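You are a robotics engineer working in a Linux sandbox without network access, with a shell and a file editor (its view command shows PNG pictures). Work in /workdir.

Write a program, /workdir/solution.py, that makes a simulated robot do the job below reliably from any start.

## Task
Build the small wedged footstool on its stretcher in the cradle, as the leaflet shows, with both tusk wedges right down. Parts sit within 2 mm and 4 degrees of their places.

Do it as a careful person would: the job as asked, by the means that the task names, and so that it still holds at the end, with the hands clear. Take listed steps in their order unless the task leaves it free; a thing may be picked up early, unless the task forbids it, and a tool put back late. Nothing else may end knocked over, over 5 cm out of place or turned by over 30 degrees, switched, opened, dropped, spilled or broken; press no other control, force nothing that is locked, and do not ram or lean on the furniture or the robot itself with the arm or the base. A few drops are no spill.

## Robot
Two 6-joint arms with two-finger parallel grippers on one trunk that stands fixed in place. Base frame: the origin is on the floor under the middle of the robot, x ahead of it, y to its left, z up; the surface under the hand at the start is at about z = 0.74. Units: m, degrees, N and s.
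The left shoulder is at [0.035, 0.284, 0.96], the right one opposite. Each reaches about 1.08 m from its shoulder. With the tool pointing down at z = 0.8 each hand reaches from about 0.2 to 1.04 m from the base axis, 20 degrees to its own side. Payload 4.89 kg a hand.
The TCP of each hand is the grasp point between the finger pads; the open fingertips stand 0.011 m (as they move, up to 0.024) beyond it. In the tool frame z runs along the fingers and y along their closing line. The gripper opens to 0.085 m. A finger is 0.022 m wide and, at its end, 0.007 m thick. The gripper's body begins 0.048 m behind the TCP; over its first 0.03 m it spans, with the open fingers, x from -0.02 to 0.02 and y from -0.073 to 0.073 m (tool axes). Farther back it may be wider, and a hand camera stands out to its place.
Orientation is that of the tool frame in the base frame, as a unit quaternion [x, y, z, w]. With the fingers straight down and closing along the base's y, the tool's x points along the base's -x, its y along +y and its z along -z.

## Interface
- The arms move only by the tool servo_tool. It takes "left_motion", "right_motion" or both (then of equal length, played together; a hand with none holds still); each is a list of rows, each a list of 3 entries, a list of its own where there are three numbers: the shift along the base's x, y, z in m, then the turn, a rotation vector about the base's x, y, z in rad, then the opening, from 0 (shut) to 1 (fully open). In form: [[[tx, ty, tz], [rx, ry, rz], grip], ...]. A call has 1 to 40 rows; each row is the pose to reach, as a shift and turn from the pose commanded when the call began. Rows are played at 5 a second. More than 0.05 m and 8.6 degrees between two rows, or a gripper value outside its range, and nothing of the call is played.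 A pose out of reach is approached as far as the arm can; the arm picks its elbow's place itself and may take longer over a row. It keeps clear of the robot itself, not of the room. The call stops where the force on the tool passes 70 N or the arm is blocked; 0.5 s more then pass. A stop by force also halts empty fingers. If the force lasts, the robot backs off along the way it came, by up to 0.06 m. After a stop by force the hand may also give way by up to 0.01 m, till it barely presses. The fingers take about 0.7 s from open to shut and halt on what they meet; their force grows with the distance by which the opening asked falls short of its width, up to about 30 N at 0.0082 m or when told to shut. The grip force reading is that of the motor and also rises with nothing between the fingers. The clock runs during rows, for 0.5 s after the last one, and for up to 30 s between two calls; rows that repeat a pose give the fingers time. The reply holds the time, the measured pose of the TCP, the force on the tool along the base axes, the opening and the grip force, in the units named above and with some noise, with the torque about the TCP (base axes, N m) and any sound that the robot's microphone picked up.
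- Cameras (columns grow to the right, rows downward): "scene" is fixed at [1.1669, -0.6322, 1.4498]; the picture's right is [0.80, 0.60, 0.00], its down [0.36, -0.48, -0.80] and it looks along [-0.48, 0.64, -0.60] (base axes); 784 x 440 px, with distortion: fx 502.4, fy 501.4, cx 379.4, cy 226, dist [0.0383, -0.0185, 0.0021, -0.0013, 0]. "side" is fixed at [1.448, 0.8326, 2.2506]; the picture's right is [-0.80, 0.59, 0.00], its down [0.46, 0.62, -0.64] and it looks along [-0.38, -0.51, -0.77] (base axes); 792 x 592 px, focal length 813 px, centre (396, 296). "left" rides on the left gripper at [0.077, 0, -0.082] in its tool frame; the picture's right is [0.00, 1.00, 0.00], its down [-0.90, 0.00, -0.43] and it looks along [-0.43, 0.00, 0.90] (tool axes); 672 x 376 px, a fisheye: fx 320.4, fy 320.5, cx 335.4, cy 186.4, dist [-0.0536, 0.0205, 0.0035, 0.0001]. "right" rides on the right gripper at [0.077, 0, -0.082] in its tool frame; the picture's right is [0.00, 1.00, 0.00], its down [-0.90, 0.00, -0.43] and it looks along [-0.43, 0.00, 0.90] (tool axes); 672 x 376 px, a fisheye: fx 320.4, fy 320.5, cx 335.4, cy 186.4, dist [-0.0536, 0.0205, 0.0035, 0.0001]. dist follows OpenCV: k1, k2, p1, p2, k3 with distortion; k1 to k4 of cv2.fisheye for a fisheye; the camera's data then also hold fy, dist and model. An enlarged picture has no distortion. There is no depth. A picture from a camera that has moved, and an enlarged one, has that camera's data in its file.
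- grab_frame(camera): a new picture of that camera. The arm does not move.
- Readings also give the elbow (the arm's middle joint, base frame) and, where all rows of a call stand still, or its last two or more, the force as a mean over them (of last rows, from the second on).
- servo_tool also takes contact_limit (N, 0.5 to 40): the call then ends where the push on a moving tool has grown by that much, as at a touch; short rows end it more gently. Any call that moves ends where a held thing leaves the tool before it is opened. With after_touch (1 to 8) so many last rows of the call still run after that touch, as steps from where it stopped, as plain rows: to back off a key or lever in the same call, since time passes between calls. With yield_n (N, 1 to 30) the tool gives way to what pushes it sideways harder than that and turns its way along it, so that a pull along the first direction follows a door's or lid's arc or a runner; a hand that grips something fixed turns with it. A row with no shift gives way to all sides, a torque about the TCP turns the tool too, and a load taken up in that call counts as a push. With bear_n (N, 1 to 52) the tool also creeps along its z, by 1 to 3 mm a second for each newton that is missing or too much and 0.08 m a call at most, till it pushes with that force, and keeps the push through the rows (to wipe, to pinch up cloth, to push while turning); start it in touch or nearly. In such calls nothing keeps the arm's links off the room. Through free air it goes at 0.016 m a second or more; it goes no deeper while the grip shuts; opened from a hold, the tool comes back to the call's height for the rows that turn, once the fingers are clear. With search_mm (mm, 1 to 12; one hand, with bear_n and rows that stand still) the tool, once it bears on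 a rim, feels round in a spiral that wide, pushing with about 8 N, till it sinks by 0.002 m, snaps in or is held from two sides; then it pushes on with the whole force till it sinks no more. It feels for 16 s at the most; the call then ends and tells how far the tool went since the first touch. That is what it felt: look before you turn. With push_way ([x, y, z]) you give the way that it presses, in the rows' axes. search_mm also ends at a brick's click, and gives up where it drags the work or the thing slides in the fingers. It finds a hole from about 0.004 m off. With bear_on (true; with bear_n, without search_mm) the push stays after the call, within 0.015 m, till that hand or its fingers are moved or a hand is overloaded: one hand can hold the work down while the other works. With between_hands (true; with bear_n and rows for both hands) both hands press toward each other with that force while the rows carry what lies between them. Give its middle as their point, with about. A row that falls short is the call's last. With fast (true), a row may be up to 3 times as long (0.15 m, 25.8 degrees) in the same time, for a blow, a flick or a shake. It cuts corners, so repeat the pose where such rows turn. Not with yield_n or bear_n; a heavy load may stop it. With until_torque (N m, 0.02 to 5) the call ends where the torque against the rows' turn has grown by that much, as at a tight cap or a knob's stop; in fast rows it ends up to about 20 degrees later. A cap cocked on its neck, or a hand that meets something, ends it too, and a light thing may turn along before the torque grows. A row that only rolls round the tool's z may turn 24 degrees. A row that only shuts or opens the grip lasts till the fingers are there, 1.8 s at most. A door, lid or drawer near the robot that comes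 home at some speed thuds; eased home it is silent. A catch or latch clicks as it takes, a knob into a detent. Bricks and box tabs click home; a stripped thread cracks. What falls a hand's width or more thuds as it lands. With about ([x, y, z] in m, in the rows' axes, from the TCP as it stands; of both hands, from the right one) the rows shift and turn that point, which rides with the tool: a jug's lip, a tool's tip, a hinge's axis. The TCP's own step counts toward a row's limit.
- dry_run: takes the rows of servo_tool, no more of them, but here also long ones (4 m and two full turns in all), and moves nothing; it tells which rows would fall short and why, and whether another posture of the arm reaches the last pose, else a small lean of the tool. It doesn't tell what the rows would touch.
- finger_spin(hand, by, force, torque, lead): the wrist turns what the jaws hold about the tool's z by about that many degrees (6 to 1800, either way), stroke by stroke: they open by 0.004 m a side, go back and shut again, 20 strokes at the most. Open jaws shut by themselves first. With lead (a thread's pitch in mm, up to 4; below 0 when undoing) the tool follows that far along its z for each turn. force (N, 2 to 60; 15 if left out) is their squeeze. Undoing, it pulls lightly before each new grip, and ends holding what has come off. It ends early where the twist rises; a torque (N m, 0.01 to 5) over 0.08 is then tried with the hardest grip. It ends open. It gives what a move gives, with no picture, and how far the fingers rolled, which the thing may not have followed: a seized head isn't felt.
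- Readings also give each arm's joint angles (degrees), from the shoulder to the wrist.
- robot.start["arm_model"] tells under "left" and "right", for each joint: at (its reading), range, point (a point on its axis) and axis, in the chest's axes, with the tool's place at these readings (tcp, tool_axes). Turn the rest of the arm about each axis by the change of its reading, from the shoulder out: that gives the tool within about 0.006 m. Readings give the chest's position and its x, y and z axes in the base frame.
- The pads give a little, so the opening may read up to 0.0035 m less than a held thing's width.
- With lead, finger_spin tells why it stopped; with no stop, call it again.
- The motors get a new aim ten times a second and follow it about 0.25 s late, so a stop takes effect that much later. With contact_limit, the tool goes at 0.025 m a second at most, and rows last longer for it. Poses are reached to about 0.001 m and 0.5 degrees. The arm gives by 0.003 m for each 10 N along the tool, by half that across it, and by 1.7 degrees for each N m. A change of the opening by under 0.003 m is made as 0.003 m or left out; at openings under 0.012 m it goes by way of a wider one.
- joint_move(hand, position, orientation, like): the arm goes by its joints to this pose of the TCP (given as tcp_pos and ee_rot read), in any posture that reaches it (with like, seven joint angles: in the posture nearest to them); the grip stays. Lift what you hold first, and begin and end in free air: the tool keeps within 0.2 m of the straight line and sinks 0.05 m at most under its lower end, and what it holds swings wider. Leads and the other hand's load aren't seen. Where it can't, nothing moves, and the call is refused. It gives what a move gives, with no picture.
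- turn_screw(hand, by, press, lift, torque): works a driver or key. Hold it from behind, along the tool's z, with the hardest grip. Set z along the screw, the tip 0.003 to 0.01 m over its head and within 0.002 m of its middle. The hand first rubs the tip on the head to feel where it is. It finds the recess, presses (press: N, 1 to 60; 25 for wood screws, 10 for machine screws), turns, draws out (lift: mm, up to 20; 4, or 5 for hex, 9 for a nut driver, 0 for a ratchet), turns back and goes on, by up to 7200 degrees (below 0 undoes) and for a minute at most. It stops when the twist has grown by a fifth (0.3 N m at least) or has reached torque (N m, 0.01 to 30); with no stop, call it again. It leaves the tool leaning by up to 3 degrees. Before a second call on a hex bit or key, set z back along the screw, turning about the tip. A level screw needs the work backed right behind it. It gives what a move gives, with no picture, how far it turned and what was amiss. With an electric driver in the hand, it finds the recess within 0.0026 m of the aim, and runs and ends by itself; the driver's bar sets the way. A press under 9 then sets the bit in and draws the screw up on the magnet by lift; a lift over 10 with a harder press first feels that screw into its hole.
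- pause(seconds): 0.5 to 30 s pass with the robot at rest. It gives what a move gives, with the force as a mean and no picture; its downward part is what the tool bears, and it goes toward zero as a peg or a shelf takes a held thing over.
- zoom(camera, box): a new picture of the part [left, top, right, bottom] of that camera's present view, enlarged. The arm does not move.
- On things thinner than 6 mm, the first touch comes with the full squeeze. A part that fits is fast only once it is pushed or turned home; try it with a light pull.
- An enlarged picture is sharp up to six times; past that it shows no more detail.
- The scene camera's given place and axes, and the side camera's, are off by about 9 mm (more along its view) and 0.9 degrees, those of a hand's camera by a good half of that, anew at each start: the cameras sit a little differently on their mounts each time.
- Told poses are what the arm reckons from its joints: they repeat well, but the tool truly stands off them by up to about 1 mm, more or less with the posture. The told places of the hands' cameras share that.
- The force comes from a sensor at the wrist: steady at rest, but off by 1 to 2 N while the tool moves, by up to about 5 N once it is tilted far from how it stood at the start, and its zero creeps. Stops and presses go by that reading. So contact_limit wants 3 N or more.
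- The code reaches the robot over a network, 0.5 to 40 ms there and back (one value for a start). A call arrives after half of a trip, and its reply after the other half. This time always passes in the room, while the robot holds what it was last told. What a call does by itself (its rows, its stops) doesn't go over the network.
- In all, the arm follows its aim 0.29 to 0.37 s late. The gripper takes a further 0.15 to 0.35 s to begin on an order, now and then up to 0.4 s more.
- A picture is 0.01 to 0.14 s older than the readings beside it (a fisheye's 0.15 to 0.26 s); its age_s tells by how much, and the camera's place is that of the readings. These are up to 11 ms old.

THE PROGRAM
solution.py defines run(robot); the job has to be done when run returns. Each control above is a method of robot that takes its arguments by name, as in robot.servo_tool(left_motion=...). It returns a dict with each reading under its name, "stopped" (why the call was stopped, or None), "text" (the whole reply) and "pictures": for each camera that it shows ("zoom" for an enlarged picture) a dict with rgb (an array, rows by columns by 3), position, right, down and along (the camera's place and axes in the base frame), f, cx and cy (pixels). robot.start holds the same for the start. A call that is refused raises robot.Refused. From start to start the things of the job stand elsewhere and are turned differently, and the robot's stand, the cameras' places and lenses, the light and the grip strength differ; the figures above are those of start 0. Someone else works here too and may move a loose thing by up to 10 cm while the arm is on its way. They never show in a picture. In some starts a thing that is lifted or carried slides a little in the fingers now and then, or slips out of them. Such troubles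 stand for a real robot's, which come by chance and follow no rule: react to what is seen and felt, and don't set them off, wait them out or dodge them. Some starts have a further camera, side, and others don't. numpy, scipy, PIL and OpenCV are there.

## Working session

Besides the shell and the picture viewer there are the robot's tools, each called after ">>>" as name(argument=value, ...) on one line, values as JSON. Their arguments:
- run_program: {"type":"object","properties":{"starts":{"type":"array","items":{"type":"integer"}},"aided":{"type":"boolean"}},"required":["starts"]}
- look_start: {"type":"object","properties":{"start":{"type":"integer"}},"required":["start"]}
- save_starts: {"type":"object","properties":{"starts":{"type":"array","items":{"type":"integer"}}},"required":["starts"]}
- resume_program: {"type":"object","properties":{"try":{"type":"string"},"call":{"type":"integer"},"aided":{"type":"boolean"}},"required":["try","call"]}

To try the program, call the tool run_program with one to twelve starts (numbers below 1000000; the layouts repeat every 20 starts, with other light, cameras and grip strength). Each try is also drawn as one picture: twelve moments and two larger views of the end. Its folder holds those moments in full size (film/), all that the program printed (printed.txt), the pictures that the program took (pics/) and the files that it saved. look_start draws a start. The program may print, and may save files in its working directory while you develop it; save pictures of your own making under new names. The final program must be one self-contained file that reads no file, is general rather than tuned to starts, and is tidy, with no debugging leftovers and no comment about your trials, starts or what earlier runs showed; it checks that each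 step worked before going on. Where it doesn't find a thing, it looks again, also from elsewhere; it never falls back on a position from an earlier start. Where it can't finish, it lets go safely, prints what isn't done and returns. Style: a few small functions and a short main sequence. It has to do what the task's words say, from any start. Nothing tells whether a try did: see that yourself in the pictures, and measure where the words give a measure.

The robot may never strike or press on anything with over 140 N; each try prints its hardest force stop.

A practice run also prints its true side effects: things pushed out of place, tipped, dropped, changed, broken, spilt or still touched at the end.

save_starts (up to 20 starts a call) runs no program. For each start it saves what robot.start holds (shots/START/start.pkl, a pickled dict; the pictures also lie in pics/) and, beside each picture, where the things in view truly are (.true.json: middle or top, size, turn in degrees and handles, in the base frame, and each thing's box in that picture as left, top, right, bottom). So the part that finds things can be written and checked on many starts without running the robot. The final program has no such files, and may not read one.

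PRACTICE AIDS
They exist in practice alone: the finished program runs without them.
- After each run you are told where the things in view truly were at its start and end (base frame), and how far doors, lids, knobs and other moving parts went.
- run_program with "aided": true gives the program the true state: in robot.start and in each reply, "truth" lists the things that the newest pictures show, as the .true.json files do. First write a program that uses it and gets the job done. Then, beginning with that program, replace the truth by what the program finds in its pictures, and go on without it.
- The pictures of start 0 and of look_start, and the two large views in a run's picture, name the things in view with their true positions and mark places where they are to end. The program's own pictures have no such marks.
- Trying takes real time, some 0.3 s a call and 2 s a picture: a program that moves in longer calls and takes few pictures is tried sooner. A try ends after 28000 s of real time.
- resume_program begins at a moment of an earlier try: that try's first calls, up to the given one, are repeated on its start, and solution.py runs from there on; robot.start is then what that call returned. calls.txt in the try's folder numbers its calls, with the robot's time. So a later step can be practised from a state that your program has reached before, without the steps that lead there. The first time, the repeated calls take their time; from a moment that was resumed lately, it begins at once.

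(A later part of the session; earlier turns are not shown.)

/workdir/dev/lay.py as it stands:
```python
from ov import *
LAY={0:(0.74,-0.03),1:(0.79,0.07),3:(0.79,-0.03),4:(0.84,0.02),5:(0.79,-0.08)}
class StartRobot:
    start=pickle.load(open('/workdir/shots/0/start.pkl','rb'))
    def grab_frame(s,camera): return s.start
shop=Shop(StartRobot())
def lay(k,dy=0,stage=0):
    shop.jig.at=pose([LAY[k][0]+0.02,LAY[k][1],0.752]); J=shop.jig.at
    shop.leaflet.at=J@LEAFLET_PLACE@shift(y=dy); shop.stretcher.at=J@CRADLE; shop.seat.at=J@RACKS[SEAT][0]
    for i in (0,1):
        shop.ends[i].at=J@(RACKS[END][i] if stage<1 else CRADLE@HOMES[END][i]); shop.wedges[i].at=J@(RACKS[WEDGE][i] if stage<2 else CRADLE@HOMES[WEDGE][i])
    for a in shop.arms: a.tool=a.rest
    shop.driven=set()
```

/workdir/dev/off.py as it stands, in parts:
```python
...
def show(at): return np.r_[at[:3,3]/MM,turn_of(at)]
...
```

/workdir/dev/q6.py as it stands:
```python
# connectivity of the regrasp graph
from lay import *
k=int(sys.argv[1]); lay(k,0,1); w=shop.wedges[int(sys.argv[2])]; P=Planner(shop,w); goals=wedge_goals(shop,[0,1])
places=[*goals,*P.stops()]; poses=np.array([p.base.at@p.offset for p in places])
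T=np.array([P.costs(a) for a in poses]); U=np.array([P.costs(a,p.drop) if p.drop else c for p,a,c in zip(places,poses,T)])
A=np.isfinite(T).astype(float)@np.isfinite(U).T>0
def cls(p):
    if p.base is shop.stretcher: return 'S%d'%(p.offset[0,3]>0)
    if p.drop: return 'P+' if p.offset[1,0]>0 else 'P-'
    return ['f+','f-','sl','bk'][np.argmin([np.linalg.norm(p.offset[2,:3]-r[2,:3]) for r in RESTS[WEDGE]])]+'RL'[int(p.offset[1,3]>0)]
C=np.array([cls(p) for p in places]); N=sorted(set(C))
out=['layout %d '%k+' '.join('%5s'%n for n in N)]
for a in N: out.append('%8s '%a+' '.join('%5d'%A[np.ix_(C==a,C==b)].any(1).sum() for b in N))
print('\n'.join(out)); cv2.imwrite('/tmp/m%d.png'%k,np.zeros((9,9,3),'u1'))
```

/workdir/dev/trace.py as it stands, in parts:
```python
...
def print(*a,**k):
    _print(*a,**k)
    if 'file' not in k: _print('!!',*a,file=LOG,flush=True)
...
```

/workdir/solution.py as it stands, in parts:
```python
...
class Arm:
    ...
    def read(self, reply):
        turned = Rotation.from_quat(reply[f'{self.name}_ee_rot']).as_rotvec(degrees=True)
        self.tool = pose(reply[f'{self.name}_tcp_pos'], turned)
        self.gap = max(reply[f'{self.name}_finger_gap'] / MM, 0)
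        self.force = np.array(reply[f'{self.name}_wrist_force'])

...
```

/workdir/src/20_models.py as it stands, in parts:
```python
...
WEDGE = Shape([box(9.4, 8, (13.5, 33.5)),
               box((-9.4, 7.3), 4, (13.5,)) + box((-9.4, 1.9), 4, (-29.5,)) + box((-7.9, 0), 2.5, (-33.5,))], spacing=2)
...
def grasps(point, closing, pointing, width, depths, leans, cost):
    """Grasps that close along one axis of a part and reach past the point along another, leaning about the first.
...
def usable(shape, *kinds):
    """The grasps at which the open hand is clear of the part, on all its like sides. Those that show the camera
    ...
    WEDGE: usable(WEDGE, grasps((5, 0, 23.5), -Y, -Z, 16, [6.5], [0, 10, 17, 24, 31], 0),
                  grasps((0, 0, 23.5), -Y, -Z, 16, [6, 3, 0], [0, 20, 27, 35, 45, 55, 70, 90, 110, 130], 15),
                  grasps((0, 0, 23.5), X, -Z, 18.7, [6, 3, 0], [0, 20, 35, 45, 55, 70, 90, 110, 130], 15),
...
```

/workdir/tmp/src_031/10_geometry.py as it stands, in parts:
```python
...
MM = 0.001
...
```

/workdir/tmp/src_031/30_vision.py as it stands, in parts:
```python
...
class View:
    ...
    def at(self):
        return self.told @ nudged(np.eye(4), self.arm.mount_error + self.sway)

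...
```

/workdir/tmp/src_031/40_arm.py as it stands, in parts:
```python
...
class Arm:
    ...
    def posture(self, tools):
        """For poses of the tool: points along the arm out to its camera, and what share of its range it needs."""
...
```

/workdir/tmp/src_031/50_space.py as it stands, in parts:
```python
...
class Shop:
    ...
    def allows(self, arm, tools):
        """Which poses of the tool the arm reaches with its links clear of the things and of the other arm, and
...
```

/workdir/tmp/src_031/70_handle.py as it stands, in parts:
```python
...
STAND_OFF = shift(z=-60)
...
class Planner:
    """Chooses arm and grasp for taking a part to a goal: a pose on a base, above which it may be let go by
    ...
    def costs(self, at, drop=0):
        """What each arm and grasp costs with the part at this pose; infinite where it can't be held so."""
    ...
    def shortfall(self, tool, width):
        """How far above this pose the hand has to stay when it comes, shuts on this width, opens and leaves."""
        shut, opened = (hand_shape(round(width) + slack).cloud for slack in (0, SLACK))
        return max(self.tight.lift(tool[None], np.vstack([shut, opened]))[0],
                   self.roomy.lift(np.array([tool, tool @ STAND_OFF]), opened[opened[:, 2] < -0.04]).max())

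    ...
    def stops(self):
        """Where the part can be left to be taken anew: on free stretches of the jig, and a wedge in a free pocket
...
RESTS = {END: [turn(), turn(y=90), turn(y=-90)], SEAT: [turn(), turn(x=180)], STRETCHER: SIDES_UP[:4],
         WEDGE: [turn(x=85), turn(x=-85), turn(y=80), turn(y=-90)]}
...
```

```bash
cd /workdir; cat dev/ov.py dev/off.py dev/q3.py dev/rec.py dev/trace.py dev/lg.sh dev/br.sh dev/dr.sh dev/drop.py; ls runs | tail -30
```

```text
from off import *
# usage: ov.py run stateIdx names zoomIdx...
def states(d):
    S=[]
    with open(d+'/states.pkl','rb') as f:
        try:
            while 1: S.append(pickle.load(f))
        except EOFError: pass
    return S
def restore(shop,s):
    for b,a in zip([shop.jig,shop.leaflet]+shop.parts,s['at']): b.at=a
    for a,e in zip(shop.arms,s['err']): a.mount_error=e.copy()
    shop.bodies=[shop.jig,shop.leaflet]+shop.parts
if __name__=='__main__':
    d=sys.argv[1]; si=int(sys.argv[2]); which=[int(a) for a in sys.argv[4:]]
    shop,views=replay(d,which); restore(shop,states(d)[si])
    B=[shop.parts[int(c)] for c in sys.argv[3]]
    fit(views,dict.fromkeys(B,STILL/100),shop.bodies,(1.5,0.8))
    L=[]
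    for v in views:
        print(v.n,err(v.sway),[round(support([v],b,shop.bodies),2) for b in B])
        cv2.imwrite('/tmp/o%d.png'%v.n,overlay(v,B[:1],shop.bodies,3,crop=100)); L.append('/tmp/o%d.png'%v.n)
    os.system('python /workdir/dev/sheet.py /tmp/s.png %d %d '%(min(3,len(L)),500)+' '.join(L))
import glob,json,sys,os,pickle,time
sys.path.insert(0,'/workdir/dev')
exec(''.join(open(f).read() for f in sorted(glob.glob('/workdir/src/*.py'))))
from ortho import load
from sheet import sheet
np.set_printoptions(precision=2,suppress=True,linewidth=200)
def show(at): return np.r_[at[:3,3]/MM,turn_of(at)]
def err(e): return np.r_[e[:3]/MM,np.degrees(e[3:])]
def overlay(v,bodies,scene,k=1,crop=None,allpts=False,gamma=0.8):
    im=(255*(np.clip(v.image[:,:,::-1],0,255)/255)**gamma).astype('u1'); im=cv2.resize(im,None,fx=k,fy=k,interpolation=cv2.INTER_CUBIC); P=[]
    for b in bodies:
        ch=np.arange(len(b.shape.edges)) if allpts else v.visible_edges(b,scene)
        if not len(ch): continue
        miss,cl,px,_,_=v.match(b,ch,0.8*MM)
        p=(v.project(apply(b.placed(v),b.shape.edges[ch]))+0.5)*k-0.5; P.append(p)
        for q,m,c,x in zip(p,miss,cl,px):
            if abs(q).max()<1e4: cv2.circle(im,(int(q[0]*16),int(q[1]*16)),16,(0,255,0) if c>0.3 and abs(m)<max(0.4*MM,x) else (0,0,255),-1,cv2.LINE_AA,4)
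    if crop and P:
        P=np.vstack(P); a=np.maximum(P.min(0)-crop,0).astype(int); b=(P.max(0)+crop).astype(int); im=im[a[1]:b[1],a[0]:b[0]]
    return im
class FakeRobot:
    def __init__(s,d):
        s.d=d; s.recs=[]
        with open(d+'/zooms.pkl','rb') as f:
            try:
                while 1: s.recs.append(pickle.load(f))
            except EOFError: pass
        s.files=sorted(glob.glob(d+'/pics/*zoom.png'),key=lambda f:int(os.path.basename(f).split('_')[0])); s.start=s.recs[0]
    def grab_frame(s,camera): return {'pictures':{camera:load(s.d+'/pics/000_%s.png'%camera)}}
MOUNT=np.eye(4); MOUNT[:3,:3]=Rotation.from_matrix(np.array([[0,1,0],[-0.9028,0,-0.43],[-0.43,0,0.9028]]).T).as_matrix(); MOUNT[:3,3]=[0.0772,0,-0.081]
def replay(d,which=None):
    r=FakeRobot(d); shop=Shop(r); views=[]
    for a in shop.arms: a.mount=MOUNT
    for i,(rec,f) in enumerate(zip(r.recs,r.files)):
        if which is not None and i not in which: continue
        for a in shop.arms: a.read(rec)
        v=View(shop.arms[rec['camera']=='left'],load(f),shop.arms); v.tag=rec['tag']; v.rec=rec; v.n=i; views.append(v)
    return shop,views
def things(r):
    t=r.get('truth'); return (t['things'] if isinstance(t,dict) else t) or []
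# ideal run-through of the recovery of fallen wedges
from q1 import *
MEMO={}; _costs=Planner.costs; _stops=Planner.stops; _cheap=Planner.cheapest; N=[0]
def key(s): return b''.join(b.at.tobytes() for b in shop.standing(s.part))
def costs(s,at,drop=0):
    k=key(s),at.tobytes(),drop
    if k not in MEMO: MEMO[k]=_costs(s,at,drop)
    return MEMO[k].copy()
def stops(s):
    if key(s) not in MEMO: MEMO[key(s)]=list(_stops(s))
    return MEMO[key(s)]
def cheap(*a): N[0]+=1; return _cheap(*a)
Planner.costs=costs; Planner.stops=stops; Planner.cheapest=cheap
k=int(sys.argv[1]); w=shop.wedges[1]; items=[]; T0=time.time(); tally={}; R=np.random.default_rng(1); worst=0
for at in falls(k,150,int(sys.argv[3]) if len(sys.argv)>3 else 0):
    if time.time()-T0>float(sys.argv[2]): break
    lay(k,0,1); free=R.integers(2)
    if R.random()<0.5: shop.wedges[0].at=shop.stretcher.at@HOMES[WEDGE][1-free]; sides={free}
    else: sides={0,1}
    w.at=at; seq=''; trail=[]
    while len(seq)<9:
        N[0]=0; t=time.time(); P=Planner(shop,w); p=P.plan(wedge_goals(shop,sides)); trail.append(((inv(shop.jig.at)@w.at)[:2,3]/MM).round())
        if p:
            if p.goal.base is shop.stretcher: seq+='S'; break
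            seq+='p' if p.goal.drop else 'r'
            w.at=p.goal.base.at@p.goal.offset@shift(z=-1) if p.goal.drop else scattered(p.goal.base.at@p.goal.offset,leeway(1.5,1.5,0,0,0,2),1)[0]
        else:
            h=first(P.hauls())
            if not h: seq+='X'; break
            seq+='d'; w.at=h[2][-1]@inv(h[2][0])@w.at
        worst=max(worst,time.time()-t)
    tally[seq]=tally.get(seq,0)+1
    if len(seq)>5 or seq[-1]!='S': print(k,seq,sides,*trail,round(time.time()-t),N,flush=True)
    items.append((at,(0,0,255) if seq[-1]!='S' else (0,200,200) if len(seq)>4 else (0,70,0)))
print(k,tally,'worst',round(worst)); draw(k,sorted(items,key=lambda i:i[1][2]))
# ---- dev recorder
import pickle, time
np.set_printoptions(precision=2,suppress=True,linewidth=200)
LOG=open('log.txt','w')
def log(*a): print(*a,file=LOG,flush=True)
def show(at): return np.r_[at[:3,3]/MM,turn_of(at)]
def things(r):
    t=r.get('truth'); return (t['things'] if isinstance(t,dict) else t) or []
class Recorder:
    def __init__(s,robot):
        s.r=robot; s.start=robot.start; s.Refused=robot.Refused; s.f=open('zooms.pkl','wb'); s.n=0; s.last=robot.start; s.tag=''; s.truth=things(robot.start)
    def __getattr__(s,name):
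        def call(**kw):
            r=getattr(s.r,name)(**kw); s.last={**s.last,**r}
            if things(r): s.truth=things(r)
            if name=='zoom':
                pickle.dump(dict({k:v for k,v in s.last.items() if k!='pictures'},camera=kw['camera'],tag=s.tag),s.f); s.f.flush()
                log(s.last['time_s'],'ZOOM',s.n,kw['camera'],s.tag,'f',r['pictures']['zoom']['f']); s.n+=1
            if name=='servo_tool':
                a='left' if 'left_motion' in kw else 'right'
                extra=[l for l in r['text'].split('\n') if not l.startswith(('left','right','chest','time'))]
                log('   ',r['time_s'],a,len(kw[a+'_motion']),kw.get('contact_limit',''),np.array(r[a+'_tcp_pos'])/MM,'F',r[a+'_wrist_force'],'gap',r[a+'_finger_gap'],r[a+'_grip_force'],*extra)
            return r
        return call
# ---- dev tracing
import functools, traceback
G=globals(); DEV={}
def fmt(a):
    if isinstance(a,(Body,Arm)): return a.name
    if isinstance(a,Grasp): return 'grasp(%s w%g c%.0f)'%(show(a.at).round(),a.width,a.cost)
    if isinstance(a,Goal): return 'goal(%s %s)'%(a.base.name,show(a.offset).round())
    if isinstance(a,Plan): return 'plan(%.0f %s)'%(a.cost,' '.join(map(fmt,a[1:])))
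    if isinstance(a,list): return '['+' '.join(filter(None,map(fmt,a[:3])))+']' if a and isinstance(a[0],Body) else ''
    if isinstance(a,(bool,int,float,np.bool_,np.floating)): return '%.2f'%a if isinstance(a,(float,np.floating)) else str(a)
    return ''
def true_of(b,at):
    c=[o for o in DEV['robot'].truth if b.name in o['name'] and ('jig' in o['name'])==(b.name=='jig')]
    if not c: return ''
    o=min(c,key=lambda o:np.linalg.norm(at[:3,3]-o['centre'])); return 'err %s true %s yaw %s tilt %s'%(((at[:3,3]-o['centre'])/MM).round(1),o['centre'],o['yaw'],o['tilt'])
def traced(name):
    f=G[name]
    def g(*a,**k):
        log('>',name,*filter(None,map(fmt,a))); t=time.process_time()
        if name in('overview','survey','inspect','seek','take','carry','aim'): DEV['robot'].tag=name
        r=f(*a,**k)
        if name=='overview': DEV['robot'].tag='survey'
        if fmt(r): log('<',name,fmt(r),'%.1fs'%(time.process_time()-t))
        return r
    G[name]=g
for n in 'overview survey seek search inspect take release carry aim set_down drag centre bring slide_on press drive_wedge stand_clear'.split():
    if n in G: traced(n)
_best_fit=best_fit
def best_fit(views,body,scene,guesses,play):
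    b=body.at; r=_best_fit(views,body,scene,guesses,play); at=body.placed(views[-1])
    log('    fit',body.name,'held' if body.holder else '',len(guesses),'sup %.2f'%r,'moved',np.r_[step_between(b,body.at)[:3]/MM,np.degrees(step_between(b,body.at)[3:])].round(1),true_of(body,at)); return r
_next_step=next_step
def next_step(shop):
    s=_next_step(shop); DEV['shop']=shop
    F=shop.stretcher.at
    log('== STEP','t',DEV['robot'].last['time_s'],'str',show(inv(shop.jig.at@CRADLE)@F).round(1))
    for p in shop.parts[1:]:
        if apart(p.at,F)[0]<160:
            side=int(p is not shop.seat and (inv(F)@p.at)[0,3]>0); H=F@HOMES[p.shape][side]
            log('      ',p.name,side,show(inv(H)@p.shape.like(p.at,H)).round(1))
    pickle.dump(dict(n=DEV['robot'].n,at=[b.at for b in [shop.jig,shop.leaflet]+shop.parts],err=[a.mount_error for a in shop.arms]),DEV['states']); DEV['states'].flush()
    return s
_print=print
def print(*a,**k):
    _print(*a,**k)
    if 'file' not in k: _print('!!',*a,file=LOG,flush=True)
_run=run
def run(robot):
    DEV['robot']=r=Recorder(robot); DEV['states']=open('states.pkl','wb')
    _run(r); print('time',r.last['time_s'],'pictures',r.n,'cpu %.0f'%time.process_time())
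#!/bin/bash
grep -v "ZOOM" $1/log.txt | awk '!/^    [0-9]/ || / [0-9]+ [0-9]+ \[/ || /stopped|sound/' | sed 's/; the commanded pose.*//; s/the force on the tool changed by as much as was asked/TOUCH/; s/  */ /g' | cut -c1-${2:-170}
#!/bin/bash
# brief log
grep "^> take\|^> drag\|^> centre\|^> set_down\|^!!\|^> seek\|^< search\|^> slide\|^> drive\|False\|thud" $1/log.txt | sed 's/; the commanded pose.*//; s/  */ /g; s/\. / /g; s/-0 /0 /g' | cut -c1-${2:-110}
#!/bin/bash
for d in /workdir/runs/$1_*; do printf "%s " ${d##*_}; grep "== STEP\|^> centre\|^> slide" $d/log.txt | awk '{ if ($1==">") printf "%s ", toupper(substr($2,1,1)); else {sub(/.*str \[ */,""); split($0,a," "); printf "%s ", a[1]} } END {print ""}'; done
# ---- dev: lets go of a part in mid-carry, to practise recovery
DROP_KINDS=['seat','seat','wedge','wedge','wedge','wedge','end']
_carry=carry
def carry(shop,planner,arm,part,place):
    if 'drop' not in DEV:
        r=np.random.default_rng(int(DEV['robot'].start['pictures']['scene']['rgb'].sum()))
        k=r.choice(DROP_KINDS); DEV['drop']=[k,r.integers({'seat':1,'end':2,'wedge':5}[k]),r.uniform(0.3,0.95)]; DEV['seen']=0
    k,n,f=DEV['drop']
    if part.name==k and apart(arm.tool@part.at,place)[0]>75:
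        DEV['seen']+=1
        if DEV['seen']==n+1:
            path=planner.carrying(arm,Grasp(inv(part.at),arm.gap,0),arm.tool,place@inv(part.at))
            arm.move(*path[:int(len(path)*f)+1],speed=45,touch=7)
            print('DROP',k,n,'%.2f'%f,show(inv(shop.jig.at)@arm.tool@part.at)[:3].round())
            arm.grip(arm.gap+8); arm.grip(0)
            if arm.gap<5: raise Mishap('the held thing left the tool')
            sight(shop, glance(shop, [arm], part.shape, arm.tool @ part.at), part)
    return _carry(shop,planner,arm,part,place)
027_start220
027_start221
027_start224
027_start225
028_start301
028_start302
028_start303
028_start304
028_start305
028_start306
028_start307
028_start308
028_start309
028_start321
028_start323
028_start324
029_start307
030_start303
031_start224
031_start303
031_start304
031_start307
031_start321
031_start340
031_start341
031_start344
031_start345
031_start361
031_start364
031_start384
```

```bash
cd /workdir/dev; cat > q8.py <<'E'
# which grasps link a wedge on its slanted face to the pockets
from lay import *
k=int(sys.argv[1]); lay(k,0,1); w=shop.wedges[0]; P=Planner(shop,w)
places=list(P.stops()); poses=np.array([p.base.at@p.offset for p in places])
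sl=[i for i,p in enumerate(places) if not p.drop and np.argmin([np.linalg.norm(p.offset[2,:3]-r[2,:3]) for r in RESTS[WEDGE]])==2]
T=np.isfinite([P.costs(poses[i]) for i in sl]).sum(0)
pk=[p for p in places if p.drop]
for i,(arm,g) in enumerate(P.holds):
    if T[i] and arm.name=='right':
        out=[]
        for p in pk:
            tool=p.base.at@p.offset@g.at
            if tool[2,2]>-0.45: out.append('flat %.2f'%tool[2,2]); continue
            L,st=arm.posture(np.array([tool,tool@STAND_OFF]))
            out.append('allow %s strain %.2f ymax %.0f short %.1f'%(shop.allows(arm,np.array([tool,tool@STAND_OFF])),st.max(),(-(L[...,1]-shop.jig.at[1,3])).max()/MM,P.shortfall(tool,g.width)/MM))
        if any('allow' in o for o in out): print(T[i],show(g.at).round(),g.at[:3,2].round(2),g.width,round(g.cost),out)
E
python q8.py 4; ./br.sh ../runs/031_start304 | head -70
```

```text
3 [-10.   0.  38. 172.   0.  54.] [ 0.57 -0.   -0.82] 16 144 ['allow [ True False] strain 0.96 ymax 587 short 0.0', 'allow [False False] strain 1.04 ymax 364 short 0.0']
6 [-10.   0.  38.  -0. 145.  -0.] [ 0.57 -0.   -0.82] 16 36 ['allow [ True False] strain 0.96 ymax 587 short 0.0', 'allow [False False] strain 1.04 ymax 364 short 0.0']
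10 [-13.   0.  36. 166.   0.  69.] [ 0.71 -0.   -0.71] 16 26 ['allow [False False] strain 0.96 ymax 624 short 0.0', 'allow [False False] strain 1.05 ymax 348 short 0.0']
10 [-13.   0.  36.  -0. 135.  -0.] [ 0.71 -0.   -0.71] 16 38 ['allow [False False] strain 0.96 ymax 624 short 0.0', 'allow [False False] strain 1.05 ymax 348 short 0.0']
13 [-15.   0.  34. 160.   0.  83.] [ 0.82 -0.   -0.57] 16 29 ['allow [False False] strain 0.97 ymax 656 short 0.7', 'allow [False False] strain 1.07 ymax 336 short 0.7']
13 [-15.   0.  34.  -0. 125.  -0.] [ 0.82 -0.   -0.57] 16 41 ['allow [False False] strain 0.97 ymax 656 short 0.7', 'allow [False False] strain 1.07 ymax 336 short 0.7']
3 [-12.   0.  41. 172.   0.  54.] [ 0.57 -0.   -0.82] 16 150 ['allow [ True False] strain 0.96 ymax 588 short 0.0', 'allow [False False] strain 1.04 ymax 363 short 0.0']
6 [-12.   0.  41.  -0. 145.  -0.] [ 0.57 -0.   -0.82] 16 42 ['allow [ True False] strain 0.96 ymax 588 short 0.0', 'allow [False False] strain 1.04 ymax 363 short 0.0']
10 [-15.   0.  38. 166.   0.  69.] [ 0.71 -0.   -0.71] 16 32 ['allow [False False] strain 0.96 ymax 626 short 0.0', 'allow [False False] strain 1.06 ymax 348 short 0.0']
10 [-15.   0.  38.  -0. 135.  -0.] [ 0.71 -0.   -0.71] 16 44 ['allow [False False] strain 0.96 ymax 626 short 0.0', 'allow [False False] strain 1.06 ymax 348 short 0.0']
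13 [-17.   0.  35. 160.   0.  83.] [ 0.82 -0.   -0.57] 16 35 ['allow [False False] strain 0.97 ymax 658 short 0.0', 'allow [False False] strain 1.08 ymax 335 short 0.0']
13 [-17.   0.  35.  -0. 125.  -0.] [ 0.82 -0.   -0.57] 16 47 ['allow [False False] strain 0.97 ymax 658 short 0.0', 'allow [False False] strain 1.08 ymax 335 short 0.0']
3 [-14.   0.  43. 172.   0.  54.] [ 0.57 -0.   -0.82] 16 156 ['allow [ True False] strain 0.96 ymax 590 short 0.0', 'allow [False False] strain 1.04 ymax 362 short 0.0']
6 [-14.   0.  43.  -0. 145.  -0.] [ 0.57 -0.   -0.82] 16 48 ['allow [ True False] strain 0.96 ymax 590 short 0.0', 'allow [False False] strain 1.04 ymax 362 short 0.0']
10 [-17.   0.  40. 166.   0.  69.] [ 0.71 -0.   -0.71] 16 38 ['allow [False False] strain 0.97 ymax 627 short 0.0', 'allow [False False] strain 1.06 ymax 347 short 0.0']
10 [-17.   0.  40.  -0. 135.  -0.] [ 0.71 -0.   -0.71] 16 50 ['allow [False False] strain 0.97 ymax 627 short 0.0', 'allow [False False] strain 1.06 ymax 347 short 0.0']
13 [-20.   0.  37. 160.   0.  83.] [ 0.82 -0.   -0.57] 16 41 ['allow [False False] strain 0.97 ymax 660 short 0.0', 'allow [False False] strain 1.08 ymax 334 short 0.0']
13 [-20.   0.  37.  -0. 125.  -0.] [ 0.82 -0.   -0.57] 16 53 ['allow [False False] strain 0.97 ymax 660 short 0.0', 'allow [False False] strain 1.08 ymax 334 short 0.0']
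> take right end grasp([ 0 0 45 127 127 0.] w18 c0)
> set_down right end goal(jig [ -20 -147 74 0 0 90.])
> slide_on end 0
> take right end grasp([ 0 0 54 127 -127 0.] w18 c12)
> take left end grasp([ 0 0 45 127 127 0.] w18 c0)
> set_down left end goal(jig [-20 147 74 0 0 90.])
> slide_on end 1
> take left end grasp([ 0 0 54 127 127 0.] w18 c0)
> take right wedge grasp([ 5 0 41 180 0 0.] w16 c0)
> set_down right wedge goal(stretcher [-104 0 2 0 0 180.])
!! Mishap: stopped in row 15 (right hand): the held thing left the tool
< search True 4.8s
> seek wedge
< search True 2.3s
> drag wedge
> seek wedge
< search True 2.0s
> drag wedge
> seek wedge
< search True 2.0s
> drag wedge
> seek wedge
< search True 2.3s
> drag wedge
> seek wedge
< search True 2.0s
> drag wedge
> seek wedge
< search True 2.1s
> drag wedge
> seek wedge
< search True 2.0s
> drag wedge
> seek wedge
< search True 2.3s
> drag wedge
> seek wedge
< search True 2.0s
> drag wedge
> seek wedge
< search True 2.0s
> drag wedge
> seek wedge
< search True 2.2s
> drag wedge
> seek wedge
< search True 2.0s
> drag wedge
> seek wedge
< search True 2.3s
> drag wedge
> seek wedge
< search True 2.0s
> drag wedge
> seek wedge
< search True 2.1s
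> drag wedge
> seek wedge
< search True 1.9s
> drag wedge
> seek wedge
< search True 2.0s
> drag wedge
> seek wedge
< search True 2.2s
> drag wedge
> seek wedge
< search True 2.0s
> drag wedge
> seek wedge
```

```bash
cd /workdir/dev; cat > q8.py <<'E'
# which grasps link a wedge on its slanted face to the pockets
from lay import *
k=int(sys.argv[1]); lay(k,0,1); w=shop.wedges[0]; P=Planner(shop,w); arm=shop.arms[0]
places=list(P.stops()); poses=np.array([p.base.at@p.offset for p in places])
sl=[i for i,p in enumerate(places) if not p.drop and np.argmin([np.linalg.norm(p.offset[2,:3]-r[2,:3]) for r in RESTS[WEDGE]])==2]
pk=[p for p in places if p.drop]
for lean in (20,24,27,30,32,35):
  for g in grasps((0, 0, 23.5), -Y, -Z, 16, [6, 3, 0], [lean], 15):
    if g.at[0,2]<0: continue
    us=bool(usable(WEDGE,[g]))
    tools=poses[sl]@g.at
    al=shop.allows(arm,tools)&shop.allows(arm,tools@STAND_OFF)
    sh=np.array([P.shortfall(t,16) for t in tools])/MM
    p=pk[0]; tool=p.base.at@p.offset@g.at
    print(lean,show(g.at).round(),'usable',us,'allowed',al.sum(),'minshort %.1f'%sh.min(),'both',(al&(sh==0)).sum(),'pocket',shop.allows(arm,np.array([tool,tool@STAND_OFF])))
E
python q8.py 4
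```

```text
20 [ -6.   0.  40. 177.   0.  31.] usable True allowed 6 minshort 23.3 both 0 pocket [ True  True]
20 [ -6.   0.  40.  -0. 160.  -0.] usable True allowed 5 minshort 3.7 both 0 pocket [ True  True]
20 [ -7.   0.  43. 177.   0.  31.] usable True allowed 6 minshort 21.8 both 0 pocket [ True  True]
20 [ -7.   0.  43.  -0. 160.  -0.] usable True allowed 5 minshort 2.2 both 0 pocket [ True  True]
20 [ -8.   0.  46. 177.   0.  31.] usable True allowed 6 minshort 20.3 both 0 pocket [ True  True]
20 [ -8.   0.  46.  -0. 160.  -0.] usable True allowed 5 minshort 0.7 both 0 pocket [ True  True]
24 [ -7.   0.  40. 176.   0.  37.] usable True allowed 9 minshort 13.9 both 0 pocket [ True  True]
24 [ -7.   0.  40.  -0. 156.  -0.] usable True allowed 8 minshort 0.7 both 0 pocket [ True  True]
24 [ -8.   0.  43. 176.   0.  37.] usable True allowed 9 minshort 12.2 both 0 pocket [ True  True]
24 [ -8.   0.  43.  -0. 156.  -0.] usable True allowed 8 minshort 0.0 both 0 pocket [ True  True]
24 [-10.   0.  45. 176.   0.  37.] usable True allowed 8 minshort 10.5 both 0 pocket [ True  True]
24 [-10.   0.  45.  -0. 156.  -0.] usable True allowed 7 minshort 0.0 both 0 pocket [ True  True]
27 [ -8.   0.  39. 175.   0.  42.] usable True allowed 10 minshort 6.7 both 0 pocket [ True  True]
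27 [ -8.   0.  39.  -0. 153.  -0.] usable True allowed 9 minshort 0.5 both 0 pocket [ True  True]
27 [ -9.   0.  42. 175.   0.  42.] usable True allowed 10 minshort 4.9 both 0 pocket [ True  True]
27 [ -9.   0.  42.  -0. 153.  -0.] usable True allowed 9 minshort 0.0 both 0 pocket [ True  True]
27 [-11.   0.  45. 175.   0.  42.] usable True allowed 10 minshort 3.1 both 0 pocket [ True  True]
27 [-11.   0.  45.  -0. 153.  -0.] usable True allowed 9 minshort 0.0 both 0 pocket [ True  True]
30 [ -9.   0.  39. 174.   0.  47.] usable True allowed 9 minshort 2.5 both 0 pocket [ True  True]
30 [ -9.   0.  39.  -0. 150.  -0.] usable True allowed 9 minshort 0.3 both 0 pocket [ True  True]
30 [-10.   0.  42. 174.   0.  47.] usable True allowed 9 minshort 0.0 both 0 pocket [ True  True]
30 [-10.   0.  42.  -0. 150.  -0.] usable True allowed 9 minshort 0.0 both 4 pocket [ True  True]
30 [-12.   0.  44. 174.   0.  47.] usable True allowed 9 minshort 0.0 both 0 pocket [ True  True]
30 [-12.   0.  44.  -0. 150.  -0.] usable True allowed 9 minshort 0.0 both 4 pocket [ True  True]
32 [ -9.   0.  39. 173.   0.  50.] usable True allowed 9 minshort 0.1 both 0 pocket [ True  True]
32 [ -9.   0.  39.  -0. 148.  -0.] usable True allowed 9 minshort 0.1 both 0 pocket [ True  True]
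32 [-11.   0.  41. 173.   0.  50.] usable True allowed 9 minshort 0.0 both 0 pocket [ True  True]
32 [-11.   0.  41.  -0. 148.  -0.] usable True allowed 9 minshort 0.0 both 4 pocket [ True  True]
32 [-13.   0.  44. 173.   0.  50.] usable True allowed 9 minshort 0.0 both 0 pocket [ True  True]
32 [-13.   0.  44.  -0. 148.  -0.] usable True allowed 9 minshort 0.0 both 4 pocket [ True  True]
35 [-10.   0.  38. 172.   0.  54.] usable True allowed 8 minshort 0.0 both 3 pocket [ True False]
35 [-10.   0.  38.  -0. 145.  -0.] usable True allowed 8 minshort 0.0 both 6 pocket [ True False]
35 [-12.   0.  41. 172.   0.  54.] usable True allowed 8 minshort 0.0 both 3 pocket [ True False]
35 [-12.   0.  41.  -0. 145.  -0.] usable True allowed 8 minshort 0.0 both 6 pocket [ True False]
35 [-14.   0.  43. 172.   0.  54.] usable True allowed 9 minshort 0.0 both 3 pocket [ True False]
35 [-14.   0.  43.  -0. 145.  -0.] usable True allowed 9 minshort 0.0 both 6 pocket [ True False]
```

```bash
cd /workdir; sed -i 's/\[0, 20, 27, 35, 45/[0, 20, 30, 35, 45/' src/20_models.py; cd dev; ./two.sh q6.py 4 5 0 | grep "layout\|slR";  ./two.sh q6.py 4 5 1| grep "layout\|slR"; ./two.sh q6.py 0 1 0| grep "layout\|slR"; ./two.sh q6.py 3 1 1| grep "layout\|slR"; cd ..; dev/build.sh; awk 'length>120' solution.py; python -m pyflakes solution.py 2>&1 | head; python - <<'E'
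import ast,re
s=open('/workdir/solution.py').read(); t=ast.parse(s)
names=set()
for n in ast.walk(t):
    if isinstance(n,(ast.FunctionDef,ast.ClassDef)): names.add(n.name)
    if isinstance(n,ast.alias): names.add(n.asname or n.name)
    if isinstance(n,ast.Name) and isinstance(n.ctx,ast.Store): names.add(n.id)
    if isinstance(n,ast.Attribute) and isinstance(n.ctx,ast.Store): names.add(n.attr)
    if isinstance(n,ast.arg): names.add(n.arg)
print([n for n in names if len(re.findall(r'\b'+n+r'\b',s))<2])
for f in ast.walk(t):
    if isinstance(f,ast.FunctionDef):
        st={n.id for n in ast.walk(f) if isinstance(n,ast.Name) and isinstance(n.ctx,ast.Store)}|{a.arg for a in f.args.args}
        ld={n.id for n in ast.walk(f) if isinstance(n,ast.Name) and isinstance(n.ctx,ast.Load)}
        if st-ld-{'_','self'}: print(f.name,st-ld)
E
```

```text
layout 4    P+    P-    S0    S1   bkL   bkR   f+L   f+R   f-L   f-R   slL   slR
     slR     4     0     0     0     0     0     0     0     0     0    29    42
layout 5    P+    P-    S0    S1   bkL   bkR   f+L   f+R   f-L   f-R   slL   slR
     slR     7    12     0     0     0     0     0     0     0     0    42    43
layout 4    P+    P-    S0    S1   bkL   bkR   f+L   f+R   f-L   f-R   slL   slR
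     slR    10     0     0     0     0     0     0     0     0     0    30    42
layout 5    P+    P-    S0    S1   bkL   bkR   f+L   f+R   f-L   f-R   slL   slR
     slR    12    12     0     0     0     0     0     0     0     0    42    43
layout 1    P+    P-    S0    S1   bkL   bkR   f+L   f+R   f-L   f-R   slL   slR
     slR     7     0     0     0     0     0     0     0     0     0    37    44
layout 0    P+    P-    S0    S1   bkL   bkR   f+L   f+R   f-L   f-R   slL   slR
     slR     8    14     0     0     0     0     0     0     0     0    43    44
layout 1    P+    P-    S0    S1   bkL   bkR   f+L   f+R   f-L   f-R   slL   slR
     slR    14     0     0     0     0     0     0     0     0     0    38    44
layout 3    P+    P-    S0    S1   bkL   bkR   f+L   f+R   f-L   f-R   slL   slR
     slR    11     7     0     0     0     0     0     0     0     0    43    44
1430 solution.py
python3.13: No module named pyflakes
[]
```

>>> run_program(starts=[400,401,402,403,404,405,406,407,408,409,410,411])

```text
start 400: the program ran to its end; ended at 832 s after 327 calls; force stops 0; side effects: none; picture: runs/032_start400/film.png
truly, at the start (base frame, m): stool end middle [0.68, -0.295, 0.826], turned 90.0 degrees; stool end middle [0.655, 0.26, 0.826], turned -180.0 degrees; tusk wedge middle [0.84, -0.32, 0.788], turned 90.0 degrees; tusk wedge middle [0.84, -0.26, 0.788], turned 90.0 degrees; stool seat middle [0.805, 0.265, 0.772], turned 90.0 degrees; stool stretcher middle [0.74, -0.03, 0.828], turned 90.0 degrees; footstool leaflet middle [0.475, -0.025, 0.873], turned 91.0 degrees
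truly, at the end (base frame, m): stool end middle [0.74, -0.114, 0.826], turned 90.0 degrees; stool end middle [0.74, 0.055, 0.826], turned 90.0 degrees; tusk wedge middle [0.74, -0.133, 0.83], turned -90.0 degrees; tusk wedge middle [0.741, 0.074, 0.83], turned 90.0 degrees; stool seat middle [0.74, -0.029, 0.89], turned 90.0 degrees
The footstool is built.

start 401: the program ran to its end; ended at 801 s after 321 calls; force stops 0; side effects: none; picture: runs/032_start401/film.png
truly, at the start (base frame, m): stool end middle [0.73, -0.195, 0.826], turned 90.0 degrees; stool end middle [0.705, 0.36, 0.826], turned -180.0 degrees; tusk wedge middle [0.89, -0.22, 0.788], turned 90.0 degrees; tusk wedge middle [0.89, -0.16, 0.788], turned 90.0 degrees; stool seat middle [0.855, 0.365, 0.772], turned 90.0 degrees; footstool leaflet middle [0.522, 0.07, 0.873], turned 90.0 degrees; stool stretcher middle [0.79, 0.07, 0.828], turned 90.0 degrees
truly, at the end (base frame, m): stool end middle [0.789, -0.015, 0.826], turned 90.0 degrees; stool end middle [0.79, 0.154, 0.826], turned 90.0 degrees; tusk wedge middle [0.789, 0.173, 0.829], turned 90.0 degrees; tusk wedge middle [0.789, -0.033, 0.829], turned -90.0 degrees; stool seat middle [0.789, 0.07, 0.89], turned 90.0 degrees; footstool leaflet middle [0.522, 0.07, 0.873], turned 90.0 degrees
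The footstool is built.

start 402: the program ran to its end; ended at 769 s after 312 calls; force stops 0; side effects: none; picture: runs/032_start402/film.png
truly, at the start (base frame, m): stool end middle [0.68, -0.295, 0.826], turned 90.0 degrees; stool end middle [0.655, 0.26, 0.826], turned -180.0 degrees; tusk wedge middle [0.84, -0.32, 0.788], turned 90.0 degrees; tusk wedge middle [0.84, -0.26, 0.788], turned 90.0 degrees; stool seat middle [0.805, 0.265, 0.772], turned 90.0 degrees; footstool leaflet middle [0.473, -0.008, 0.873], turned 90.0 degrees; stool stretcher middle [0.74, -0.03, 0.828], turned 90.0 degrees
truly, at the end (base frame, m): stool end middle [0.741, -0.115, 0.826], turned 91.0 degrees; stool end middle [0.739, 0.054, 0.826], turned 91.0 degrees; tusk wedge middle [0.741, -0.134, 0.829], turned -89.0 degrees; tusk wedge middle [0.74, 0.073, 0.829], turned 90.0 degrees; stool seat middle [0.74, -0.03, 0.89], turned 91.0 degrees
The footstool is built.

start 403: the program ran to its end; ended at 808 s after 317 calls; force stops 0; side effects: none; picture: runs/032_start403/film.png
truly, at the start (base frame, m): stool end middle [0.73, -0.295, 0.826], turned 90.0 degrees; stool end middle [0.705, 0.26, 0.826], turned -180.0 degrees; tusk wedge middle [0.89, -0.32, 0.788], turned 90.0 degrees; tusk wedge middle [0.89, -0.26, 0.788], turned 90.0 degrees; stool seat middle [0.855, 0.265, 0.772], turned 90.0 degrees; footstool leaflet middle [0.527, -0.034, 0.873], turned 90.0 degrees
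truly, at the end (base frame, m): stool end middle [0.789, -0.115, 0.826], turned 90.0 degrees; stool end middle [0.79, 0.054, 0.826], turned 90.0 degrees; tusk wedge middle [0.79, 0.073, 0.829], turned 90.0 degrees; tusk wedge middle [0.79, -0.134, 0.829], turned -90.0 degrees; stool seat middle [0.79, -0.03, 0.89], turned 90.0 degrees
The footstool is built.

start 404: the program ran to its end; ended at 854 s after 334 calls; force stops 0; side effects: none; picture: runs/032_start404/film.png
truly, at the start (base frame, m): stool end middle [0.78, -0.245, 0.826], turned 90.0 degrees; stool end middle [0.755, 0.31, 0.826], turned -180.0 degrees; tusk wedge middle [0.94, -0.27, 0.788], turned 90.0 degrees; tusk wedge middle [0.94, -0.21, 0.788], turned 90.0 degrees; stool seat middle [0.905, 0.315, 0.772], turned 90.0 degrees; footstool leaflet middle [0.572, 0.02, 0.873], turned 90.0 degrees; stool stretcher middle [0.84, 0.02, 0.828], turned 90.0 degrees
truly, at the end (base frame, m): stool end middle [0.84, -0.064, 0.826], turned 90.0 degrees; stool end middle [0.84, 0.106, 0.826], turned 90.0 degrees; tusk wedge middle [0.84, -0.083, 0.829], turned -90.0 degrees; tusk wedge middle [0.841, 0.124, 0.83], turned 90.0 degrees; stool seat middle [0.84, 0.021, 0.89], turned 90.0 degrees
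The footstool is built.

start 405: the program ran to its end; ended at 2524 s after 915 calls; force stops 0; side effects: none; picture: runs/032_start405/film.png
truly, at the start (base frame, m): stool end middle [0.73, -0.345, 0.826], turned 90.0 degrees; stool end middle [0.705, 0.21, 0.826], turned -180.0 degrees; tusk wedge middle [0.89, -0.37, 0.788], turned 90.0 degrees; tusk wedge middle [0.89, -0.31, 0.788], turned 90.0 degrees; stool seat middle [0.855, 0.215, 0.772], turned 90.0 degrees; footstool leaflet middle [0.522, -0.08, 0.873], turned 90.0 degrees
truly, at the end (base frame, m): stool end middle [0.79, -0.165, 0.826], turned 90.0 degrees; stool end middle [0.79, 0.004, 0.826], turned 90.0 degrees; tusk wedge middle [0.791, 0.023, 0.829], turned 90.0 degrees; tusk wedge middle [0.789, -0.184, 0.829], turned -90.0 degrees; stool seat middle [0.79, -0.08, 0.89], turned 90.0 degrees; footstool leaflet middle [0.522, -0.08, 0.873], turned 90.0 degrees
Mishap: stopped in row 22 (right hand): the held thing left the tool; the commanded pose is now the measured one
Mishap: stopped in row 21 (right hand): the held thing left the tool; the commanded pose is now the measured one
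Mishap: stopped in row 17 (right hand): the held thing left the tool; the commanded pose is now the measured one
Mishap: the wedge is not in the hand as it should be
The footstool is built.

start 406: the program ran to its end; ended at 794 s after 313 calls; force stops 0; side effects: none; picture: runs/032_start406/film.png
truly, at the start (base frame, m): stool end middle [0.68, -0.295, 0.826], turned 90.0 degrees; stool end middle [0.655, 0.26, 0.826], turned -180.0 degrees; tusk wedge middle [0.84, -0.32, 0.788], turned 90.0 degrees; tusk wedge middle [0.84, -0.26, 0.788], turned 90.0 degrees; stool seat middle [0.805, 0.265, 0.772], turned 90.0 degrees; footstool leaflet middle [0.472, -0.03, 0.873], turned 90.0 degrees; stool stretcher middle [0.74, -0.03, 0.828], turned 90.0 degrees
truly, at the end (base frame, m): stool end middle [0.74, -0.114, 0.826], turned 90.0 degrees; stool end middle [0.739, 0.055, 0.826], turned -90.0 degrees; tusk wedge middle [0.74, -0.132, 0.829], turned -90.0 degrees; tusk wedge middle [0.74, 0.074, 0.829], turned 90.0 degrees; stool seat middle [0.74, -0.029, 0.89], turned 90.0 degrees
The footstool is built.

start 407: the program ran to its end; ended at 813 s after 316 calls; force stops 0; side effects: none; picture: runs/032_start407/film.png
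truly, at the start (base frame, m): stool end middle [0.73, -0.345, 0.826], turned 90.0 degrees; stool end middle [0.705, 0.21, 0.826], turned -180.0 degrees; tusk wedge middle [0.89, -0.37, 0.788], turned 90.0 degrees; tusk wedge middle [0.89, -0.31, 0.788], turned 90.0 degrees; stool seat middle [0.855, 0.215, 0.772], turned 90.0 degrees; footstool leaflet middle [0.522, -0.08, 0.873], turned 90.0 degrees; stool stretcher middle [0.79, -0.08, 0.828], turned 90.0 degrees
truly, at the end (base frame, m): stool end middle [0.79, -0.164, 0.826], turned 90.0 degrees; stool end middle [0.79, 0.004, 0.826], turned 90.0 degrees; tusk wedge middle [0.79, 0.023, 0.829], turned 90.0 degrees; tusk wedge middle [0.79, -0.183, 0.829], turned -91.0 degrees; stool seat middle [0.789, -0.079, 0.89], turned 90.0 degrees; footstool leaflet middle [0.522, -0.08, 0.873], turned 90.0 degrees
The footstool is built.

start 408: the program ran to its end; ended at 800 s after 315 calls; force stops 0; side effects: none; picture: runs/032_start408/film.png
truly, at the start (base frame, m): stool end middle [0.68, -0.295, 0.826], turned 90.0 degrees; stool end middle [0.655, 0.26, 0.826], turned -180.0 degrees; tusk wedge middle [0.84, -0.32, 0.788], turned 90.0 degrees; tusk wedge middle [0.84, -0.26, 0.788], turned 90.0 degrees; stool seat middle [0.805, 0.265, 0.772], turned 90.0 degrees; footstool leaflet middle [0.472, -0.03, 0.873], turned 90.0 degrees; stool stretcher middle [0.74, -0.03, 0.828], turned 90.0 degrees
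truly, at the end (base frame, m): stool end middle [0.741, -0.115, 0.826], turned 90.0 degrees; stool end middle [0.74, 0.054, 0.826], turned -90.0 degrees; tusk wedge middle [0.74, -0.134, 0.829], turned -91.0 degrees; tusk wedge middle [0.74, 0.073, 0.829], turned 90.0 degrees; stool seat middle [0.74, -0.03, 0.89], turned 91.0 degrees
The footstool is built.

start 409: the program ran to its end; ended at 782 s after 319 calls; force stops 0; side effects: none; picture: runs/032_start409/film.png
truly, at the start (base frame, m): stool end middle [0.73, -0.345, 0.826], turned 90.0 degrees; stool end middle [0.705, 0.21, 0.826], turned -180.0 degrees; tusk wedge middle [0.89, -0.37, 0.788], turned 90.0 degrees; tusk wedge middle [0.89, -0.31, 0.788], turned 90.0 degrees; stool seat middle [0.855, 0.215, 0.772], turned 90.0 degrees; footstool leaflet middle [0.522, -0.08, 0.873], turned 90.0 degrees; stool stretcher middle [0.79, -0.08, 0.828], turned 90.0 degrees
truly, at the end (base frame, m): stool end middle [0.79, -0.164, 0.826], turned 90.0 degrees; stool end middle [0.79, 0.005, 0.826], turned 90.0 degrees; tusk wedge middle [0.791, 0.023, 0.829], turned 90.0 degrees; tusk wedge middle [0.789, -0.183, 0.829], turned -90.0 degrees; stool seat middle [0.79, -0.08, 0.89], turned 90.0 degrees; footstool leaflet middle [0.522, -0.08, 0.873], turned 90.0 degrees
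truly, parts that move: veneer press platen slides from 0 (shut) to 50 (open) mm: 0 at the start, 0 to 0 on the way, 0 at the end
The footstool is built.

start 410: the program ran to its end; ended at 835 s after 328 calls; force stops 0; side effects: none; picture: runs/032_start410/film.png
truly, at the start (base frame, m): stool end middle [0.68, -0.295, 0.826], turned 90.0 degrees; stool end middle [0.655, 0.26, 0.826], turned -180.0 degrees; tusk wedge middle [0.84, -0.32, 0.788], turned 90.0 degrees; tusk wedge middle [0.84, -0.26, 0.788], turned 90.0 degrees; stool seat middle [0.805, 0.265, 0.772], turned 90.0 degrees; footstool leaflet middle [0.472, -0.03, 0.873], turned 90.0 degrees; stool stretcher middle [0.74, -0.03, 0.828], turned 90.0 degrees; footstool jig board middle [0.76, -0.03, 0.783], turned 90.0 degrees
truly, at the end (base frame, m): stool end middle [0.74, -0.115, 0.826], turned 90.0 degrees; stool end middle [0.74, 0.054, 0.826], turned 90.0 degrees; tusk wedge middle [0.739, -0.134, 0.829], turned -90.0 degrees; tusk wedge middle [0.74, 0.073, 0.829], turned 90.0 degrees; stool seat middle [0.74, -0.031, 0.89], turned 90.0 degrees
The footstool is built.

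start 411: the program ran to its end; ended at 768 s after 310 calls; force stops 0; side effects: none; picture: runs/032_start411/film.png
truly, at the start (base frame, m): stool end middle [0.68, -0.295, 0.826], turned 90.0 degrees; stool end middle [0.655, 0.26, 0.826], turned -180.0 degrees; tusk wedge middle [0.84, -0.32, 0.788], turned 90.0 degrees; tusk wedge middle [0.84, -0.26, 0.788], turned 90.0 degrees; stool seat middle [0.805, 0.265, 0.772], turned 90.0 degrees; footstool leaflet middle [0.472, -0.03, 0.873], turned 90.0 degrees; stool stretcher middle [0.74, -0.03, 0.828], turned 90.0 degrees; footstool jig board middle [0.76, -0.03, 0.783], turned 90.0 degrees
truly, at the end (base frame, m): stool end middle [0.74, -0.115, 0.826], turned 90.0 degrees; stool end middle [0.739, 0.054, 0.826], turned -90.0 degrees; tusk wedge middle [0.741, -0.134, 0.829], turned -90.0 degrees; tusk wedge middle [0.74, 0.073, 0.829], turned 90.0 degrees; stool seat middle [0.74, -0.03, 0.89], turned 90.0 degrees
The footstool is built.
```

View /workdir/runs/032_start405/film.png

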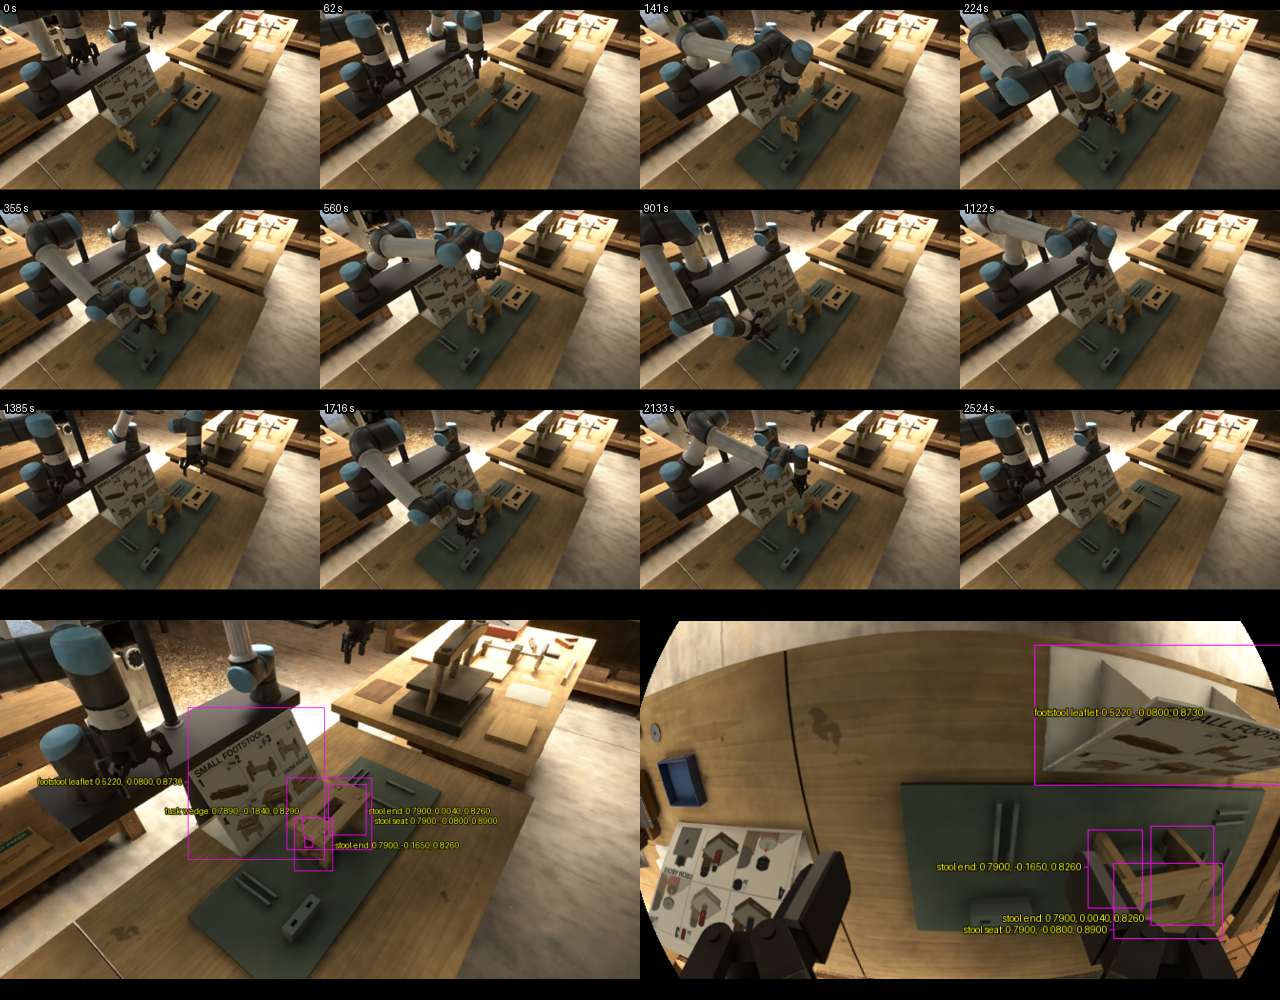

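```bash
cd /workdir; ls runs/032_start405 runs/032_start405/film runs/032_start411/film; cat runs/032_start405/printed.txt; grep -c . runs/032_start405/calls.txt; grep -i "thud\|left the tool" runs/032_*/calls.txt | cut -c1-220 | head -20; cat src/*.py | cmp - solution.py && echo plain build; grep -n "open(\|pickle\|truth\|imwrite" solution.py; grep -n "#" solution.py; grep -n "print" solution.py
```

```text
runs/032_start405:
calls.txt
film
film.png
pics
printed.txt
solution.py

runs/032_start405/film:
00_0s.png
01_62s.png
02_141s.png
03_224s.png
04_355s.png
05_560s.png
06_901s.png
07_1122s.png
08_1385s.png
09_1716s.png
10_2133s.png
11_2524s.png

runs/032_start411/film:
00_0s.png
01_29s.png
02_60s.png
03_110s.png
04_146s.png
05_186s.png
06_237s.png
07_303s.png
08_380s.png
09_502s.png
10_621s.png
11_768s.png
Mishap: stopped in row 22 (right hand): the held thing left the tool; the commanded pose is now the measured one
Mishap: stopped in row 21 (right hand): the held thing left the tool; the commanded pose is now the measured one
Mishap: stopped in row 17 (right hand): the held thing left the tool; the commanded pose is now the measured one
Mishap: the wedge is not in the hand as it should be
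The footstool is built.
915
plain build
33:# ---------------------------------------------------------------- geometry
174:# ---------------------------------------------------------------- models
205:# Where things lie by the jig when the kit is laid out, and where parts belong on the stretcher (right, left).
279:# ---------------------------------------------------------------- vision
537:# ---------------------------------------------------------------- arms
644:# ---------------------------------------------------------------- the workplace
793:# ---------------------------------------------------------------- finding things
943:# ---------------------------------------------------------------- handling
1254:# ---------------------------------------------------------------- the job
1425:            return print('The footstool is built.')
1427:            print(f'Mishap: {mishap}')
1430:    print('Not done:', ', '.join(open_steps(shop)) or 'the last check')
```

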